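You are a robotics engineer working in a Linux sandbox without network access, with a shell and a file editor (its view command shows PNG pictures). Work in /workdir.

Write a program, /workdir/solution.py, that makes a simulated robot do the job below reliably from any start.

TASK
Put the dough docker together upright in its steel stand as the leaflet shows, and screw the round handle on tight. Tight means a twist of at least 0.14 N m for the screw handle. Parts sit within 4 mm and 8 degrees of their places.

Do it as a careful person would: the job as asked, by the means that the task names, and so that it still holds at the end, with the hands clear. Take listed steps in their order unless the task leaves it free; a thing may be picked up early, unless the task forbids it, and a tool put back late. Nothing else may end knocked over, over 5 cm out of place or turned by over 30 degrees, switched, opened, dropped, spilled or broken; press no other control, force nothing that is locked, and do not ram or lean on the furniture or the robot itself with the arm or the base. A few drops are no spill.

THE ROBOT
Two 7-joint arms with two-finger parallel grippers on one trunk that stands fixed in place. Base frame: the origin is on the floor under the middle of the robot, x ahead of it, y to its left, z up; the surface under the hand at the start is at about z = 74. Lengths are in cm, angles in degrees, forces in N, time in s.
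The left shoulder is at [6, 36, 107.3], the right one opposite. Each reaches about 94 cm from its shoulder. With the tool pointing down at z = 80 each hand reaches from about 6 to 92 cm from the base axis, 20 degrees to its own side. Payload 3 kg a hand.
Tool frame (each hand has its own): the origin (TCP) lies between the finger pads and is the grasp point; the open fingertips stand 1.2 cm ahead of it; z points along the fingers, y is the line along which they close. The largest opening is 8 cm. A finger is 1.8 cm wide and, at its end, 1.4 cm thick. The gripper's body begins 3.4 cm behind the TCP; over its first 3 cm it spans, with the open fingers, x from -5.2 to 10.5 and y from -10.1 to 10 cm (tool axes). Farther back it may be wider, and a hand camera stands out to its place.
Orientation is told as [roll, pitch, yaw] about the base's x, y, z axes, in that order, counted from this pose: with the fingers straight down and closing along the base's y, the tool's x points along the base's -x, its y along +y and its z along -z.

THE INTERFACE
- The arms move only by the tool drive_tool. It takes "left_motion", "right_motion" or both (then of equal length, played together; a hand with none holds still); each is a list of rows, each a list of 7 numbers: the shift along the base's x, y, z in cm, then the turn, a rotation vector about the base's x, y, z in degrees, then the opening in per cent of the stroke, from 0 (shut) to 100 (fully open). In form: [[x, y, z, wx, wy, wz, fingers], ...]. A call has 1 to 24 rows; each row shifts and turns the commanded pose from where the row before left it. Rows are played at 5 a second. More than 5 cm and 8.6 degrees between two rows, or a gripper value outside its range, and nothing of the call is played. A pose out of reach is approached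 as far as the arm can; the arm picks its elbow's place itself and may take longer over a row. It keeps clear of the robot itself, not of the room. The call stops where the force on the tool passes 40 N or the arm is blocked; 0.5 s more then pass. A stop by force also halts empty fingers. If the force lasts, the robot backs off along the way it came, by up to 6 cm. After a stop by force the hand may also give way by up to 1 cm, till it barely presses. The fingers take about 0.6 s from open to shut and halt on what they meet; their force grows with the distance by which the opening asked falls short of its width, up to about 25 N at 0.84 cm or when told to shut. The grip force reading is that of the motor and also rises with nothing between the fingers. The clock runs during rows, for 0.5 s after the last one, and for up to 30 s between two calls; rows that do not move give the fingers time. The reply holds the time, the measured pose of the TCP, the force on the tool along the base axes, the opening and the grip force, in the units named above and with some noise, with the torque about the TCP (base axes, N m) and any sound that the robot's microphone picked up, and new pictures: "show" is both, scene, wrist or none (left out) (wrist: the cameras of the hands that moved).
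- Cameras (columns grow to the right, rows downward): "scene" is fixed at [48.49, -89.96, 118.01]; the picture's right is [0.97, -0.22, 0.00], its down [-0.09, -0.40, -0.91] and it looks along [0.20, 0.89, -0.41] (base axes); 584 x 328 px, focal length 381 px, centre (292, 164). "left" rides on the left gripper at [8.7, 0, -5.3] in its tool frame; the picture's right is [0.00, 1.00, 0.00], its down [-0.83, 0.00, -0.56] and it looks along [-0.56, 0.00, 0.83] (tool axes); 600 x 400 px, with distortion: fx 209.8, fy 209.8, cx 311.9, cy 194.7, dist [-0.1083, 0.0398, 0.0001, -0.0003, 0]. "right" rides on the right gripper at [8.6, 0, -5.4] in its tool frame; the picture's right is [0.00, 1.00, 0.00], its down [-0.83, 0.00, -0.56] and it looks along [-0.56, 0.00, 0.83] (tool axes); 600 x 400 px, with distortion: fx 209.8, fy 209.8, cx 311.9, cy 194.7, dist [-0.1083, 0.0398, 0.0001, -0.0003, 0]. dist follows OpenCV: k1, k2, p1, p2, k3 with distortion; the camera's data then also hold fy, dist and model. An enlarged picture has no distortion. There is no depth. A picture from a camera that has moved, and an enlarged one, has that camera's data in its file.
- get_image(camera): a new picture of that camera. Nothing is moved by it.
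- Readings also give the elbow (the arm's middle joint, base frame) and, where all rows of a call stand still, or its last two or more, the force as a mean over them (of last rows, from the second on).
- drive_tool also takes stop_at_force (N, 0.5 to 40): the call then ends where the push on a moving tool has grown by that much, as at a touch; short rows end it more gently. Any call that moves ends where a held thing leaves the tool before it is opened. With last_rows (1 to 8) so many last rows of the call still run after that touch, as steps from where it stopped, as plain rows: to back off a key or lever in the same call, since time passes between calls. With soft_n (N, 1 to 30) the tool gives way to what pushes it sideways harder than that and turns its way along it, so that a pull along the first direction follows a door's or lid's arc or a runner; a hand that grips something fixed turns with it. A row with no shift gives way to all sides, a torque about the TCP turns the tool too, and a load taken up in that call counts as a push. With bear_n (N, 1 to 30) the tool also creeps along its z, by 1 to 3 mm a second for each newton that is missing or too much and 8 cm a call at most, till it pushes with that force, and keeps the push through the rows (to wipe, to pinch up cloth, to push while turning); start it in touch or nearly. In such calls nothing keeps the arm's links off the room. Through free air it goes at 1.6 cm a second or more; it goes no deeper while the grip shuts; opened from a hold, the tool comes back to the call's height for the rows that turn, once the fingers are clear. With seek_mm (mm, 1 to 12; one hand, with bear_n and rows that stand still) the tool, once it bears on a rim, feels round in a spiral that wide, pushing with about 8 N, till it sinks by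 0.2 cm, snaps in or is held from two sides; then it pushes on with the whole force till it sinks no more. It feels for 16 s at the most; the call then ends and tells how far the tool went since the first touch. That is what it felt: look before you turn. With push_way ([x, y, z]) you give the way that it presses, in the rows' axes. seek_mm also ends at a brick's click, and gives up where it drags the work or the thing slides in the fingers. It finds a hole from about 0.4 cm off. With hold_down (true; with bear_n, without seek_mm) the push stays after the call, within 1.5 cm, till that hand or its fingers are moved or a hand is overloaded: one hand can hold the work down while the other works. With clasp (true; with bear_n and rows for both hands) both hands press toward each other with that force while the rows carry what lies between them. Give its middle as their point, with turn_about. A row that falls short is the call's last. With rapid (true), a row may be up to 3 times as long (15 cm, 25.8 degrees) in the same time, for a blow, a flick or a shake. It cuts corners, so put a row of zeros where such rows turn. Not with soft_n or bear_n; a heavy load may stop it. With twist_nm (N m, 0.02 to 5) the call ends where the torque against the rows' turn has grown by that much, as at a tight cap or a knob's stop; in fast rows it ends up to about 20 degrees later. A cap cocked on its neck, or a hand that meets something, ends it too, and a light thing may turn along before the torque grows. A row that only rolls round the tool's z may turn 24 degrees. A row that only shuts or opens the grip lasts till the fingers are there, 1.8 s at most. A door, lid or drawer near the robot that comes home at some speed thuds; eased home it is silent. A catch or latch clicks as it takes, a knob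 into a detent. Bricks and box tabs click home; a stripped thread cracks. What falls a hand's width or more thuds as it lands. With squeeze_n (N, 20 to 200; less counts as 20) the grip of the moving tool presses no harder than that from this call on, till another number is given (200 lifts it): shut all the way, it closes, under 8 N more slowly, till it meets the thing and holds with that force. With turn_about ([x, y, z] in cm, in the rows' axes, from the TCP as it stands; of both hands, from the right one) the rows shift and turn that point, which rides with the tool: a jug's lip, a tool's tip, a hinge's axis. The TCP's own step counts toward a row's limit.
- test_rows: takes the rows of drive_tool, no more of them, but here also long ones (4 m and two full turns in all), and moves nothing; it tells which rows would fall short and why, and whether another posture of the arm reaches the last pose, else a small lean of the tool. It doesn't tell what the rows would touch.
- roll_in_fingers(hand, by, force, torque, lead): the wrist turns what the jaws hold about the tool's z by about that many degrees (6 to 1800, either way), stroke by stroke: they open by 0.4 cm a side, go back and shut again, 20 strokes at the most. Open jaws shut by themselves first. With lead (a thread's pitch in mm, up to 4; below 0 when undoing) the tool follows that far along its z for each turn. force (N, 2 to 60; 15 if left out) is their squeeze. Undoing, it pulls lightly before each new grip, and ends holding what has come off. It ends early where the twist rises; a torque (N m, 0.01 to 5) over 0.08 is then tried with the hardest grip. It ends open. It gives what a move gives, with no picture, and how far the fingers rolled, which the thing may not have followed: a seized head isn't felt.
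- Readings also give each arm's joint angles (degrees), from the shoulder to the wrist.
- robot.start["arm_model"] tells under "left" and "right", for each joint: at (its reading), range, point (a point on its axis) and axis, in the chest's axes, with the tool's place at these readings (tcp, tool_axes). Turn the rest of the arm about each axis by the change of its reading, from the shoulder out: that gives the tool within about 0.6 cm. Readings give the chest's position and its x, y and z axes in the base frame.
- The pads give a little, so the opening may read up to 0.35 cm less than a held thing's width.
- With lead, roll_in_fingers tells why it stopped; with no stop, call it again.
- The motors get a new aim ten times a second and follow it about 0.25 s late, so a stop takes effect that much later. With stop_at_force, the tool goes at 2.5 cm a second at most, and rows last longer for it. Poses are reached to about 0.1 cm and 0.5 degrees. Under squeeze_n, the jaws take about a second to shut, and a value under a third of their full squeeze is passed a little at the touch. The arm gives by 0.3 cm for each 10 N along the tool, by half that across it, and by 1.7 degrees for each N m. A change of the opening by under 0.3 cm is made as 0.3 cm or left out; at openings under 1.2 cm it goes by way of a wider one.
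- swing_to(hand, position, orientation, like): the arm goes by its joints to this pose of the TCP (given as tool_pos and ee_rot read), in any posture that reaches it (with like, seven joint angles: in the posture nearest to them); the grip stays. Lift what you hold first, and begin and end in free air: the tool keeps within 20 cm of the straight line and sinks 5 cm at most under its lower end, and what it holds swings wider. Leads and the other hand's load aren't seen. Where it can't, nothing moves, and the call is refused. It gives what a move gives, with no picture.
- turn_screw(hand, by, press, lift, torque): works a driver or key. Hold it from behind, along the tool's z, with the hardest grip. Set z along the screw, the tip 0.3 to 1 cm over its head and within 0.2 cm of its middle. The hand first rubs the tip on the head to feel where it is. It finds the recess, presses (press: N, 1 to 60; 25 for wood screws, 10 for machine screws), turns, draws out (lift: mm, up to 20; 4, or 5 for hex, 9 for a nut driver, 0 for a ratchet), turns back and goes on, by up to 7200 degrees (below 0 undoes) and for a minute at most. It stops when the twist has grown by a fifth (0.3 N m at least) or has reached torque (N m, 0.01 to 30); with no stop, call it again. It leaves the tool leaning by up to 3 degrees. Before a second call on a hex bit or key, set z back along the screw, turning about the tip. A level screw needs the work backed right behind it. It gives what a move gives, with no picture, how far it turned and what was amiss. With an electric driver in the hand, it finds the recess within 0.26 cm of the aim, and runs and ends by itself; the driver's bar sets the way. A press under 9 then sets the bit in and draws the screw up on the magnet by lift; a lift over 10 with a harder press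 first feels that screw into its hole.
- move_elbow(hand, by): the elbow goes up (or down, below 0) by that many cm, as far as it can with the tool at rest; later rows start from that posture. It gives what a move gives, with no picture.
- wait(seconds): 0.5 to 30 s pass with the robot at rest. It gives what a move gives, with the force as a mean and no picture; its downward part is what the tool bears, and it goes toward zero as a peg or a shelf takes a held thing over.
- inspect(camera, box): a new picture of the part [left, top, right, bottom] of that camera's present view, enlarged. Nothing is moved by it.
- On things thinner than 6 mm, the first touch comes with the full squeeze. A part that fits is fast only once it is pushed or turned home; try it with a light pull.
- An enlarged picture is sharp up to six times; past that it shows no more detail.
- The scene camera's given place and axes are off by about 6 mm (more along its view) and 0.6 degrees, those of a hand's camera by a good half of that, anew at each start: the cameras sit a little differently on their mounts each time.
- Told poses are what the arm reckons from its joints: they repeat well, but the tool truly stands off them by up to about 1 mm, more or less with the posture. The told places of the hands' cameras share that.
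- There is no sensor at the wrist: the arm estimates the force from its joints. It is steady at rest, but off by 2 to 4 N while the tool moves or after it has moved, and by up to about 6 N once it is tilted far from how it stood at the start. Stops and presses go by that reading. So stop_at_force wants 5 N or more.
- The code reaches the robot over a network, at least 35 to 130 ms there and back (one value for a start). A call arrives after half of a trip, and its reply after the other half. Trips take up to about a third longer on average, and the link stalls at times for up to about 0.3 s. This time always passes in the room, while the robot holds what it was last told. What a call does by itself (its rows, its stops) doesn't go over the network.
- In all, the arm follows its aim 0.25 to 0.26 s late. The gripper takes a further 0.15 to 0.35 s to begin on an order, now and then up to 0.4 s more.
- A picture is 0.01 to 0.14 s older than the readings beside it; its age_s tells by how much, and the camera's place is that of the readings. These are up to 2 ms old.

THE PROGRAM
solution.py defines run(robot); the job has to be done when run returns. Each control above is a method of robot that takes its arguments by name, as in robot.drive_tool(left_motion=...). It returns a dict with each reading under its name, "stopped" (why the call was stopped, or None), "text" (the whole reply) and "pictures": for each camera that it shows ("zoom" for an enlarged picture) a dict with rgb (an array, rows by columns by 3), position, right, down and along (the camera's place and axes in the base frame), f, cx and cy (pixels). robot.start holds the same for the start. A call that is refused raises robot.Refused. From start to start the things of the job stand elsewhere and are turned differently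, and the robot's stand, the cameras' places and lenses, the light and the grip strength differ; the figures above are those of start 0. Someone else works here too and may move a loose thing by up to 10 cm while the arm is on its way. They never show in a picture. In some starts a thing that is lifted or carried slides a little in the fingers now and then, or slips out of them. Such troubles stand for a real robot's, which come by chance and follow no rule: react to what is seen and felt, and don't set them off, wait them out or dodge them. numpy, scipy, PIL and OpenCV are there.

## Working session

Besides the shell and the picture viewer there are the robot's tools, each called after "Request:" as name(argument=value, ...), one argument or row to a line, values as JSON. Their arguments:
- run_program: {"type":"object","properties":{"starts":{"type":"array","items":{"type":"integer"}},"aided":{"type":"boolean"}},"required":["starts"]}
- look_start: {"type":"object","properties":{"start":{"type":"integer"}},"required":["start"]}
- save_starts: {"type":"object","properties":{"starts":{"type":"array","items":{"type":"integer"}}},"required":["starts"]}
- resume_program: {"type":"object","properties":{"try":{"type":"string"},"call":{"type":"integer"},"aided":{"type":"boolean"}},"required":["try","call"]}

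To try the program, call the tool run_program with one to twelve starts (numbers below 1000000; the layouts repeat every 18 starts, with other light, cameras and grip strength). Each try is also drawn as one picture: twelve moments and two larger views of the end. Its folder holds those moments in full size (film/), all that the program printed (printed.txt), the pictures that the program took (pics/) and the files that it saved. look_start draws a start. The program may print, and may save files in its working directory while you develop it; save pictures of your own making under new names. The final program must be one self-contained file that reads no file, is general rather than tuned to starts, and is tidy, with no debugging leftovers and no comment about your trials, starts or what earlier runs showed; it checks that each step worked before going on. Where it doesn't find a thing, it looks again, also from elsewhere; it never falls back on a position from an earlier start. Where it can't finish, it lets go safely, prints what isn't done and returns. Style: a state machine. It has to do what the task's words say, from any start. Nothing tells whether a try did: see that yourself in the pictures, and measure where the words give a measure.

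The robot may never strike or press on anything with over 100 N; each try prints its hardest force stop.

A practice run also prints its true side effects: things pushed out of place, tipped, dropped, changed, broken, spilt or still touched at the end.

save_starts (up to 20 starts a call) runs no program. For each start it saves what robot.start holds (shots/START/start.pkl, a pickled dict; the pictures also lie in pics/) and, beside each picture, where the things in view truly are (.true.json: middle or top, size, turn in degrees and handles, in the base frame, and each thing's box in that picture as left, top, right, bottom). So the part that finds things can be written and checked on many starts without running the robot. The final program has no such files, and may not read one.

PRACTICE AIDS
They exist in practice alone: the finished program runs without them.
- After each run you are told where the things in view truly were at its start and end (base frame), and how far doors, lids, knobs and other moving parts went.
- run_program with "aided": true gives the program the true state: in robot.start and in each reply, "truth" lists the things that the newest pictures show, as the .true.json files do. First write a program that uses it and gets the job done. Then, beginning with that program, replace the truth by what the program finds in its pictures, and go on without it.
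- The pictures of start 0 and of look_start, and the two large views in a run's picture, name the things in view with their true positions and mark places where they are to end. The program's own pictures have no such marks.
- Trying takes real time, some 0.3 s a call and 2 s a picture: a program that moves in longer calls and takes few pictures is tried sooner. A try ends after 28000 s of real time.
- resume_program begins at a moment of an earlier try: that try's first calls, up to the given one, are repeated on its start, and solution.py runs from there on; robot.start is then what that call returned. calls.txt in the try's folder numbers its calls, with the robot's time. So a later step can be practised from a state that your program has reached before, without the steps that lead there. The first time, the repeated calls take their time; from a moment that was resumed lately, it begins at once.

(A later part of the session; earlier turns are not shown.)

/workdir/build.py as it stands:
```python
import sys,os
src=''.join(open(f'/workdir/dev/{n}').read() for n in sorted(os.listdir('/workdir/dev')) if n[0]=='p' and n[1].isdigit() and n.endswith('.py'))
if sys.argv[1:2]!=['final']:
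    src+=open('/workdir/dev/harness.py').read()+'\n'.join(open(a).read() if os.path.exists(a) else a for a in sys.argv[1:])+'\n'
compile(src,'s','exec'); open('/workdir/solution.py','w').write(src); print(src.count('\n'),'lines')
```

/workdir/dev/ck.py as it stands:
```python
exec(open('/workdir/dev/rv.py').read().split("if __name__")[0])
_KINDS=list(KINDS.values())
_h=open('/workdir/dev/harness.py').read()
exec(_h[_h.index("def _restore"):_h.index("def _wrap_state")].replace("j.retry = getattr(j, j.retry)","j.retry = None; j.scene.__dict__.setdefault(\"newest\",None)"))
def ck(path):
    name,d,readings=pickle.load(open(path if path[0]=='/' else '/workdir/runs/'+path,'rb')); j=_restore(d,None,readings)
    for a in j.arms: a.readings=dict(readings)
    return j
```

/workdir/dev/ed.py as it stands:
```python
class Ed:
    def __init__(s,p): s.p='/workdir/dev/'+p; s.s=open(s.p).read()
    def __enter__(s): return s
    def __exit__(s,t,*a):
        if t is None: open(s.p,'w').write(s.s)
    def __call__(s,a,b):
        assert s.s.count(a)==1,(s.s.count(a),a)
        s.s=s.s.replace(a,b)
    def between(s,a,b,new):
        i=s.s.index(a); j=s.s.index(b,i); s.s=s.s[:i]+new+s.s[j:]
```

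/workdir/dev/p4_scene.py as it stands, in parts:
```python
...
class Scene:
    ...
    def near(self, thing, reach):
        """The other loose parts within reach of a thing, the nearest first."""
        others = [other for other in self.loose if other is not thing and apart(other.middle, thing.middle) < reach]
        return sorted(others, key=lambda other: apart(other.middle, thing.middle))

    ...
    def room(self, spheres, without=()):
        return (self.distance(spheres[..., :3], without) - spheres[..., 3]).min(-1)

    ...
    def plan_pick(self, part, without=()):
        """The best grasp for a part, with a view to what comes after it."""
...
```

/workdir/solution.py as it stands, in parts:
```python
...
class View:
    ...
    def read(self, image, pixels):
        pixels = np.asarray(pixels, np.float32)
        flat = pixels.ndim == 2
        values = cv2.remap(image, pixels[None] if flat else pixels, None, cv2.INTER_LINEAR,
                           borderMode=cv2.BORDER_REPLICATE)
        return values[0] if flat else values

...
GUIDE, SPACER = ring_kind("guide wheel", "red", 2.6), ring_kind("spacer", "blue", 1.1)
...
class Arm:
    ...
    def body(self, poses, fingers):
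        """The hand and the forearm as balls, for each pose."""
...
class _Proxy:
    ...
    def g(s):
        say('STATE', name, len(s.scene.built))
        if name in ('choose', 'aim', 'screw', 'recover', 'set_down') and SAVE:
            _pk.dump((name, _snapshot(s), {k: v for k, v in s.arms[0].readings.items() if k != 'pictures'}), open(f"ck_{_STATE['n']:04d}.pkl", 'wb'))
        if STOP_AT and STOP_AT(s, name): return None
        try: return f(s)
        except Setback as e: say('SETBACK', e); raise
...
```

```bash
cd /workdir; grep  "DUMP\|SETBACK\|STATE push\|STATE survey\|plan \|loose\|Trace" runs/038_start103/log.txt | cut -c1-200 | head -70
```

```text
[160 t0]   plan spacer right [ 64.75 -20.17  76.64  -0.41  -0.41  56.97] held [ 0.01 -0.    0.93] tau 0 gap 4.0 cost 12.8 without [] (3.1s)
[168 t204] DUMP spacer [60.4   1.98] (np.float64(11.304496698679731), array([ 60.09,   2.4 ,  78.81,  26.57,  14.48, 183.43]), 1, np.float64(29.825350211507136))
[174 t216] STATE survey 3 mem 179
[198 t245]   loose guide wheel [ 51.23 -34.77]; pin wheel [72.21 27.05]; pin wheel [48.48 35.32]; pin wheel [68.05 36.63]; spacer [ 63.57 -31.94]; spacer [ 71.58 -33.78]; handle [ 66.4  -15.76]; pin w
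[204 t256]   plan spacer left [  60.18    1.19   77.4     0.24   25.44 -148.17] held [0.02 0.   1.01] tau 25 gap 2.7 cost 27.4 without [] (8.2s)
[205 t269] SETBACK the left arm was stopped: stopped in row 20 (left hand): the force on the tool passed its limit at 59 N (the readings are from after the stop); the commanded pose is now the measure
[207 t272] STATE survey 3 mem 214
[228 t297]   loose guide wheel [ 51.23 -34.77]; pin wheel [72.21 27.05]; pin wheel [48.48 35.32]; pin wheel [68.05 36.63]; spacer [ 63.57 -31.94]; spacer [ 71.58 -33.78]; handle [ 66.4  -15.76]; space
[228 t297]   plan spacer left [  60.18    1.19   77.4     0.24   25.44 -148.17] held [0.02 0.   1.01] tau 25 gap 2.7 cost 27.4 without [] (8.9s)
[231 t316] SETBACK the left arm was stopped: stopped in row 1 (left hand): the force on the tool passed its limit at 45 N (the readings are from after the stop); the commanded pose is now the measured
[233 t319] STATE survey 3 mem 221
[258 t348]   loose guide wheel [ 51.23 -34.77]; pin wheel [72.21 27.05]; pin wheel [48.48 35.32]; pin wheel [68.05 36.63]; spacer [ 63.57 -31.94]; spacer [ 71.58 -33.78]; handle [ 66.4  -15.76]; space
[258 t348]   plan spacer left [  60.18    1.19   77.4     0.24   25.44 -148.17] held [0.02 0.   1.01] tau 25 gap 2.7 cost 27.4 without [] (6.6s)
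[258 t348]   plan spacer right [ 63.57 -31.94  76.7    0.11  -0.14  -1.67] held [0. 0. 1.] tau 0 gap 4.0 cost 4.5 without [] (0.4s)
[279 t380]   plan pin wheel left [72.21 27.05 76.78 -0.03 -0.82 -6.87] held [0.01 0.   0.85] tau 0 gap 7.2 cost 3.1 without [] (0.2s)
[288 t394] SETBACK the pin wheel slipped out of the fingers
[290 t396] STATE survey 4 mem 232
[315 t424]   loose guide wheel [ 51.23 -34.77]; pin wheel [48.48 35.32]; pin wheel [68.05 36.63]; spacer [ 71.58 -33.78]; handle [ 66.4  -15.76]; spacer [60.57  1.43]; pin wheel [72.4 27.2]; pin wheel
[322 t434]   plan pin wheel left [72.26 27.09 76.78  0.12 -0.89 -6.4 ] held [0.01 0.   0.85] tau 0 gap 7.2 cost 3.1 without [] (0.2s)
[330 t446] DUMP pin wheel [75.2   2.48] (np.float64(11.608192168354321), array([ 75.37,   2.81,  77.19, -16.1 ,  25.66,  26.31]), 1, np.float64(29.522173015126107))
[335 t455] STATE survey 4 mem 232
[357 t479]   loose guide wheel [ 51.23 -34.77]; pin wheel [48.48 35.32]; pin wheel [68.05 36.63]; spacer [ 71.58 -33.78]; handle [ 66.4  -15.76]; spacer [60.57  1.43]; axle [68.  -1.2]; pin wheel [74.
[363 t490]   plan pin wheel None without [] (3.0s)
[363 t490]   plan pin wheel None without ['spacer'] (2.9s)
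[363 t490]   plan pin wheel left [ 68.13  36.64  76.34   4.83  16.79 100.24] held [-0.27  0.    0.89] tau 10 gap 7.2 cost 5.0 without [] (0.1s)
[385 t530]   plan spacer None without [] (10.9s)
[385 t530]   plan spacer None without ['pin wheel'] (10.7s)
[385 t530]   plan spacer right [ 71.58 -33.78  76.2    0.   -29.7   89.08] held [0.55 0.   0.97] tau 60 gap 4.0 cost 6.0 without [] (1.7s)
[393 t566] DUMP spacer [78.9  -3.52] (np.float64(18.11714718942085), array([ 78.94,  -4.58,  78.71,  36.01,  18.75, -53.86]), 3, np.float64(48.684468227279936))
[398 t577] STATE survey 5 mem 237
[424 t605]   loose guide wheel [ 51.23 -34.77]; pin wheel [48.48 35.32]; handle [ 66.4  -15.76]; spacer [60.57  1.43]; pin wheel [75.13  2.29]; pin wheel [ 92.4 -19.6]; spacer [78. -4.]
[429 t612]   plan spacer None without [] (11.3s)
[429 t612]   plan spacer None without ['pin wheel'] (11.0s)
[429 t612]   plan spacer None without [] (3.9s)
[429 t612]   plan spacer None without ['pin wheel'] (3.5s)
[429 t612] STATE push 5 mem 241
[443 t672]   plan spacer right [54.91  1.28 75.64 -1.27 -0.39 21.79] held [ 0.01 -0.    1.12] tau 0 gap 4.0 cost 4.9 without [] (0.9s)
[469 t704]   plan pin wheel None without [] (3.4s)
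[469 t704]   plan pin wheel None without ['spacer'] (3.2s)
[469 t704]   plan pin wheel left [ 48.48  35.32  75.66   0.15   9.22 -10.17] held [-0.15  0.    0.92] tau 10 gap 7.2 cost 5.0 without [] (0.1s)
[477 t723] DUMP pin wheel [76.6  -2.52] (np.float64(16.000902133362278), array([ 76.52,  -2.35,  78.87, -10.31,  17.23,  48.43]), 3, np.float64(12.497201351225863))
[481 t732] STATE survey 6 mem 241
[503 t757]   loose guide wheel [ 51.23 -34.77]; handle [ 66.4  -15.76]; pin wheel [75.13  2.29]; axle [67.2 -1.6]; pin wheel [76.4 -3.6]; pin wheel [ 92.4 -19.6]
[508 t764] SETBACK not in sight: spacer
[509 t767] STATE survey 6 mem 242
[535 t794]   loose guide wheel [ 51.23 -34.77]; handle [ 66.4  -15.76]; pin wheel [75.13  2.29]; pin wheel [76.84 -3.73]; pin wheel [ 92.4 -19.6]
[535 t794] SETBACK not in sight: spacer
[535 t794] STATE survey 6 mem 242
[561 t823]   loose guide wheel [ 51.23 -34.77]; handle [ 66.4  -15.76]; pin wheel [75.13  2.29]; pin wheel [76.84 -3.73]; axle [67.6 -0.4]; handle [67.6 -0.4]
[561 t823]   plan pin wheel None without [] (3.7s)
[561 t823]   plan pin wheel None without ['pin wheel'] (3.3s)
[561 t823]   plan pin wheel right [ 76.59  -3.77  76.09  -9.06  15.19 146.81] held [-0.1   0.    1.08] tau 0 gap 5.9 cost 22.0 without [] (1.2s)
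[561 t823]   plan pin wheel right [ 76.65  -3.72  75.68   0.03 -17.64  -1.99] held [0.01 0.   0.67] tau 0 gap 5.9 cost 20.7 without ['pin wheel'] (1.1s)
[561 t823]   plan pin wheel right [ 76.59  -3.77  76.09  -9.06  15.19 146.81] held [-0.1   0.    1.08] tau 0 gap 5.9 cost 22.0 without ['handle'] (1.1s)
[583 t864] SETBACK no spacer is in sight and within reach
[584 t865] STATE survey 7 mem 245
[610 t893]   loose guide wheel [ 51.23 -34.77]; handle [ 66.4  -15.76]; pin wheel [75.13  2.29]; axle [67.2 -1.6]; pin wheel [ 92.4 -19.6]; spacer [78.  -4.4]; handle [68.  -0.8]
[615 t900]   plan spacer None without [] (3.5s)
[615 t900]   plan spacer None without ['pin wheel'] (3.2s)
[615 t900] SETBACK no spacer is in sight and within reach
[616 t928] STATE survey 7 mem 251
[639 t953]   loose guide wheel [ 51.23 -34.77]; handle [ 66.4  -15.76]; pin wheel [75.13  2.29]; axle [67.2  4.4]; pin wheel [ 92.4 -19.6]; spacer [78.  -4.4]
[645 t960]   plan spacer None without [] (3.8s)
[645 t960]   plan spacer None without ['pin wheel'] (3.6s)
[645 t960] SETBACK no spacer is in sight and within reach
[646 t991] STATE survey 7 mem 255
[670 t1016]   loose guide wheel [ 51.23 -34.77]; handle [ 66.4  -15.76]; pin wheel [75.13  2.29]; pin wheel [ 92.4 -19.6]; spacer [78.  -4.4]
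[675 t1023]   plan spacer None without [] (3.6s)
[675 t1023]   plan spacer None without ['pin wheel'] (3.3s)
[675 t1023] SETBACK no spacer is in sight and within reach
```

```bash
cd /workdir; pkill -f dev/t3; L=runs/038_start103/log.txt; head -140 $L | grep -n "^\[20[3-7] \|^\[2\(29\|3[0-3]\) " | cut -c1-260; python3 build.py final; cp solution.py final_v2.py; awk 'length>120{print FILENAME": "FNR}' solution.py; python3 -c "import ast;ast.parse(open('solution.py').read());print('ok')"; grep -n "^20[3-6]\|^23[01]" runs/038_start103/calls.txt | head -6 | cut -c1-200
```

```text
19:[204 t256]   fit#1 spacer [41, 43] [60.61  1.52 76.26] axis [-0.01 -0.01  1.  ] tilt 1.0 yaw 1.9 score 0.91 (0.2s)
20:[204 t256]   fit#2 spacer [41, 43] [60.57  1.43 76.49] axis [-0.01 -0.    1.  ] tilt 0.5 yaw 1.7 score 0.87 (0.0s)
21:[204 t256] STATE choose 3 mem 197
22:[204 t256]   plan spacer left [  60.18    1.19   77.4     0.24   25.44 -148.17] held [0.02 0.   1.01] tau 25 gap 2.7 cost 27.4 without [] (8.2s)
23:[204 t256] STATE pick 3 mem 214
24:[205 t269]     drive_tool left {} pos [60.38, 0.67, 84.61] [2.9, 26.6, -147.1] F [1.7, -0.2, -1.1] T [-0.26, 0.23, 0.27] gap 2.68 | stopped in row 20 (left hand): the force on the tool passed its limit at 59 N (the readings are from after the stop); the com
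25:[205 t269] SETBACK the left arm was stopped: stopped in row 20 (left hand): the force on the tool passed its limit at 59 N (the readings are from after the stop); the commanded pose is now the measured one
26:[205 t269] STATE recover 3 mem 214
27:[207 t272] STATE survey 3 mem 214
39:[231 t316]     drive_tool left {} pos [60.28, 0.78, 84.33] [2.7, 26.6, -146.8] F [0.3, 0.5, -1.8] T [-0.3, -0.08, 0.19] gap 2.68 | stopped in row 1 (left hand): the force on the tool passed its limit at 45 N (the readings are from after the stop); the comma
40:[231 t316] SETBACK the left arm was stopped: stopped in row 1 (left hand): the force on the tool passed its limit at 45 N (the readings are from after the stop); the commanded pose is now the measured one
41:[231 t316] STATE recover 3 mem 221
42:[233 t319] STATE survey 3 mem 221
1860 lines
solution.py: 1162
ok
203:203 255.9 s drive_tool
204:204 255.9 s inspect
205:205 269.2 s drive_tool
206:206 270.4 s drive_tool
230:230 315.4 s drive_tool
231:231 316.3 s drive_tool
```

```bash
cd /workdir; export OMP_NUM_THREADS=1 OPENBLAS_NUM_THREADS=1; cat > /tmp/e.py <<'E'
exec(open('/workdir/dev/ed.py').read())
with Ed('p4_scene.py') as e:
    e("            clear = room > (0.14, 0.035, -0.12)[cramped]\n", """            clear = room > (0.14, 0.035, -0.12)[cramped]
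            for up in (3, 6, 9) if cramped else ():  # the way down must be clear too
                clear[clear] = self.room(body[clear] + [0, 0, up, 0], without) > -0.12
""")
    e("What it would cost to grip a part after a shift; where that can't be done, farther from the stand is better.", "The cost of gripping a part after a shift; where that can't be done, farther from the stand is better.")
E
python3 /tmp/e.py; python3 build.py final; cp solution.py final_v2.py; awk 'length>120{print FILENAME": "FNR}' solution.py; grep -c "harness\|_REC\|open(" solution.py
cat > /tmp/t.py <<'E'
exec(open('/workdir/dev/ck.py').read())
j=ck('033_start103/ck_0160.pkl'); s=j.scene
p=[t for t in s.near(s.stand,1e9) if t.kind is SPACER][0]; t=time.time(); g=s.plan_pick(p); print(g.cost,g.pose,time.time()-t)
E
timeout 25 python3 /tmp/t.py
```

```text
1862 lines
0
12.825734867502359 [ 64.752 -20.167  76.641  -0.414  -0.412  56.967] 3.3101236820220947
```

Request:
run_program(
  starts=[108,109],
)

```text
start 108: the program ran to its end; ended at 782 s after 451 calls; force stops 0; side effects: none; picture: runs/039_start108/film.png
truly, at the start (base frame, cm): docker axle middle [76.4, -26.9, 85.0], turned -92.0 degrees; guide wheel middle [57.4, -31.8, 75.6], turned 12.0 degrees; pin wheel middle [78.4, 15.0, 75.9], turned 12.0 degrees; spacer middle [77.9, -31.2, 75.7], turned 56.0 degrees; pin wheel middle [53.1, 22.6, 74.7], turned 158.0 degrees; spacer middle [77.2, -39.8, 75.7], turned 6.0 degrees; pin wheel middle [68.9, 12.9, 75.9], turned 16.0 degrees; spacer middle [80.9, -24.3, 75.7], turned 114.0 degrees; pin wheel middle [68.5, 22.2, 75.9], turned 51.0 degrees; guide wheel middle [48.5, -40.6, 74.5], turned -44.0 degrees; screw handle middle [63.0, -16.5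, 75.2], turned -116.0 degrees; docker stand middle [69.5, -8.5, 76.6], turned -90.0 degrees; pin wheel board middle [68.5, 15.5, 75.0], turned -90.0 degrees; axle board middle [69.2, -32.2, 76.1], turned -92.0 degrees; docker leaflet middle [95.6, -8.1, 87.3], turned -89.0 degrees
truly, at the end (base frame, cm): docker axle middle [69.5, -8.5, 84.8], turned -90.0 degrees; guide wheel middle [69.5, -8.4, 83.1], turned -37.0 degrees; pin wheel middle [69.5, -8.4, 86.7], turned -30.0 degrees; spacer middle [69.5, -8.5, 87.9], turned 159.0 degrees; pin wheel middle [69.5, -8.5, 91.4], turned -30.0 degrees; spacer middle [69.5, -8.5, 90.2], turned 84.0 degrees; pin wheel middle [69.5, -8.5, 84.3], turned 130.0 degrees; spacer middle [69.5, -8.4, 85.5], turned 119.0 degrees; pin wheel middle [69.5, -8.5, 89.0], turned 149.0 degrees; guide wheel middle [69.5, -8.5, 92.6], turned 4.0 degrees; screw handle middle [69.6, -8.5, 96.8], turned -30.0 degrees; sprinkles middle [48.5, 69.5, 77.3], turned 0.0 degrees; vanilla middle [48.5, 76.5, 78.2], turned 0.0 degrees; axle board middle [69.2, -32.2, 76.1], turned -92.0 degrees; caddy middle [60.5, 76.5, 75.7], turned -90.0 degrees
Step 1: the axle is in place.
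Step 2: the guide wheel is in place.
Step 3: the pin wheel is in place.
Step 4: the spacer is in place.
Step 5: the pin wheel is in place.
Step 6: the spacer is in place.
Step 7: the pin wheel is in place.
Step 8: the spacer is in place.
Step 9: the pin wheel is in place.
Step 10: the guide wheel is in place.
Step 11: the handle is in place.
Done: the docker is together and its handle is tight.

start 109: the program ran to its end; ended at 878 s after 552 calls; force stops 0; side effects: none; picture: runs/039_start109/film.png
truly, at the start (base frame, cm): docker axle middle [70.5, -22.0, 85.0], turned -90.0 degrees; guide wheel middle [53.4, -24.1, 75.7], turned 81.0 degrees; pin wheel middle [58.8, 10.9, 75.9], turned -139.0 degrees; spacer middle [61.2, -16.8, 75.2], turned -36.0 degrees; pin wheel middle [48.3, 26.1, 74.7], turned 23.0 degrees; spacer middle [61.7, -38.2, 75.1], turned -164.0 degrees; pin wheel middle [68.3, 10.7, 75.9], turned 136.0 degrees; spacer middle [77.9, -33.9, 74.5], turned 56.0 degrees; pin wheel middle [64.1, 23.8, 75.9], turned 146.0 degrees; guide wheel middle [55.1, -36.3, 75.7], turned 104.0 degrees; screw handle middle [64.8, -29.5, 76.4], turned -74.0 degrees; pin wheel board middle [62.7, 19.8, 75.0], turned -90.0 degrees; docker stand middle [64.5, -3.5, 76.6], turned -90.0 degrees; axle board middle [63.5, -27.5, 76.1], turned -90.0 degrees; docker leaflet middle [90.9, -8.2, 87.3], turned -91.0 degrees
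truly, at the end (base frame, cm): docker axle middle [64.5, -3.5, 84.8], turned -92.0 degrees; guide wheel middle [64.5, -3.4, 83.1], turned 92.0 degrees; pin wheel middle [64.5, -3.5, 91.4], turned -93.0 degrees; spacer middle [64.5, -3.4, 85.5], turned -116.0 degrees; pin wheel middle [64.5, -3.4, 89.0], turned -3.0 degrees; spacer middle [64.5, -3.5, 87.9], turned -93.0 degrees; pin wheel middle [64.5, -3.4, 84.3], turned 125.0 degrees; spacer middle [64.5, -3.5, 90.2], turned 7.0 degrees; pin wheel middle [64.5, -3.5, 86.7], turned 178.0 degrees; guide wheel middle [64.5, -3.5, 92.6], turned 109.0 degrees; screw handle middle [64.5, -3.5, 96.8], turned 115.0 degrees; sprinkles middle [43.5, 74.5, 77.3], turned 0.0 degrees; vanilla middle [43.5, 81.5, 78.2], turned 0.0 degrees; axle board middle [63.6, -27.4, 76.1], turned -90.0 degrees
Step 1: the axle is in place.
Step 2: the guide wheel is in place.
Step 3: the pin wheel is in place.
Step 4: the spacer is in place.
Setback: the pin wheel slipped out of the fingers.
Setback: the pin wheel slipped out of the fingers.
Setback: the pin wheel is not in its place.
The spacer is in the way of the pin wheel and is taken first.
Step 5: the pin wheel is in place.
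Step 6: the spacer is in place.
Step 7: the pin wheel is in place.
Step 8: the spacer is in place.
The pin wheel lies cramped and is dragged into the open.
Step 9: the pin wheel is in place.
Step 10: the guide wheel is in place.
Step 11: the handle is in place.
Done: the docker is together and its handle is tight.
```

```bash
cd /workdir; cmp solution.py final_v2.py && echo same
```

```text
same
```

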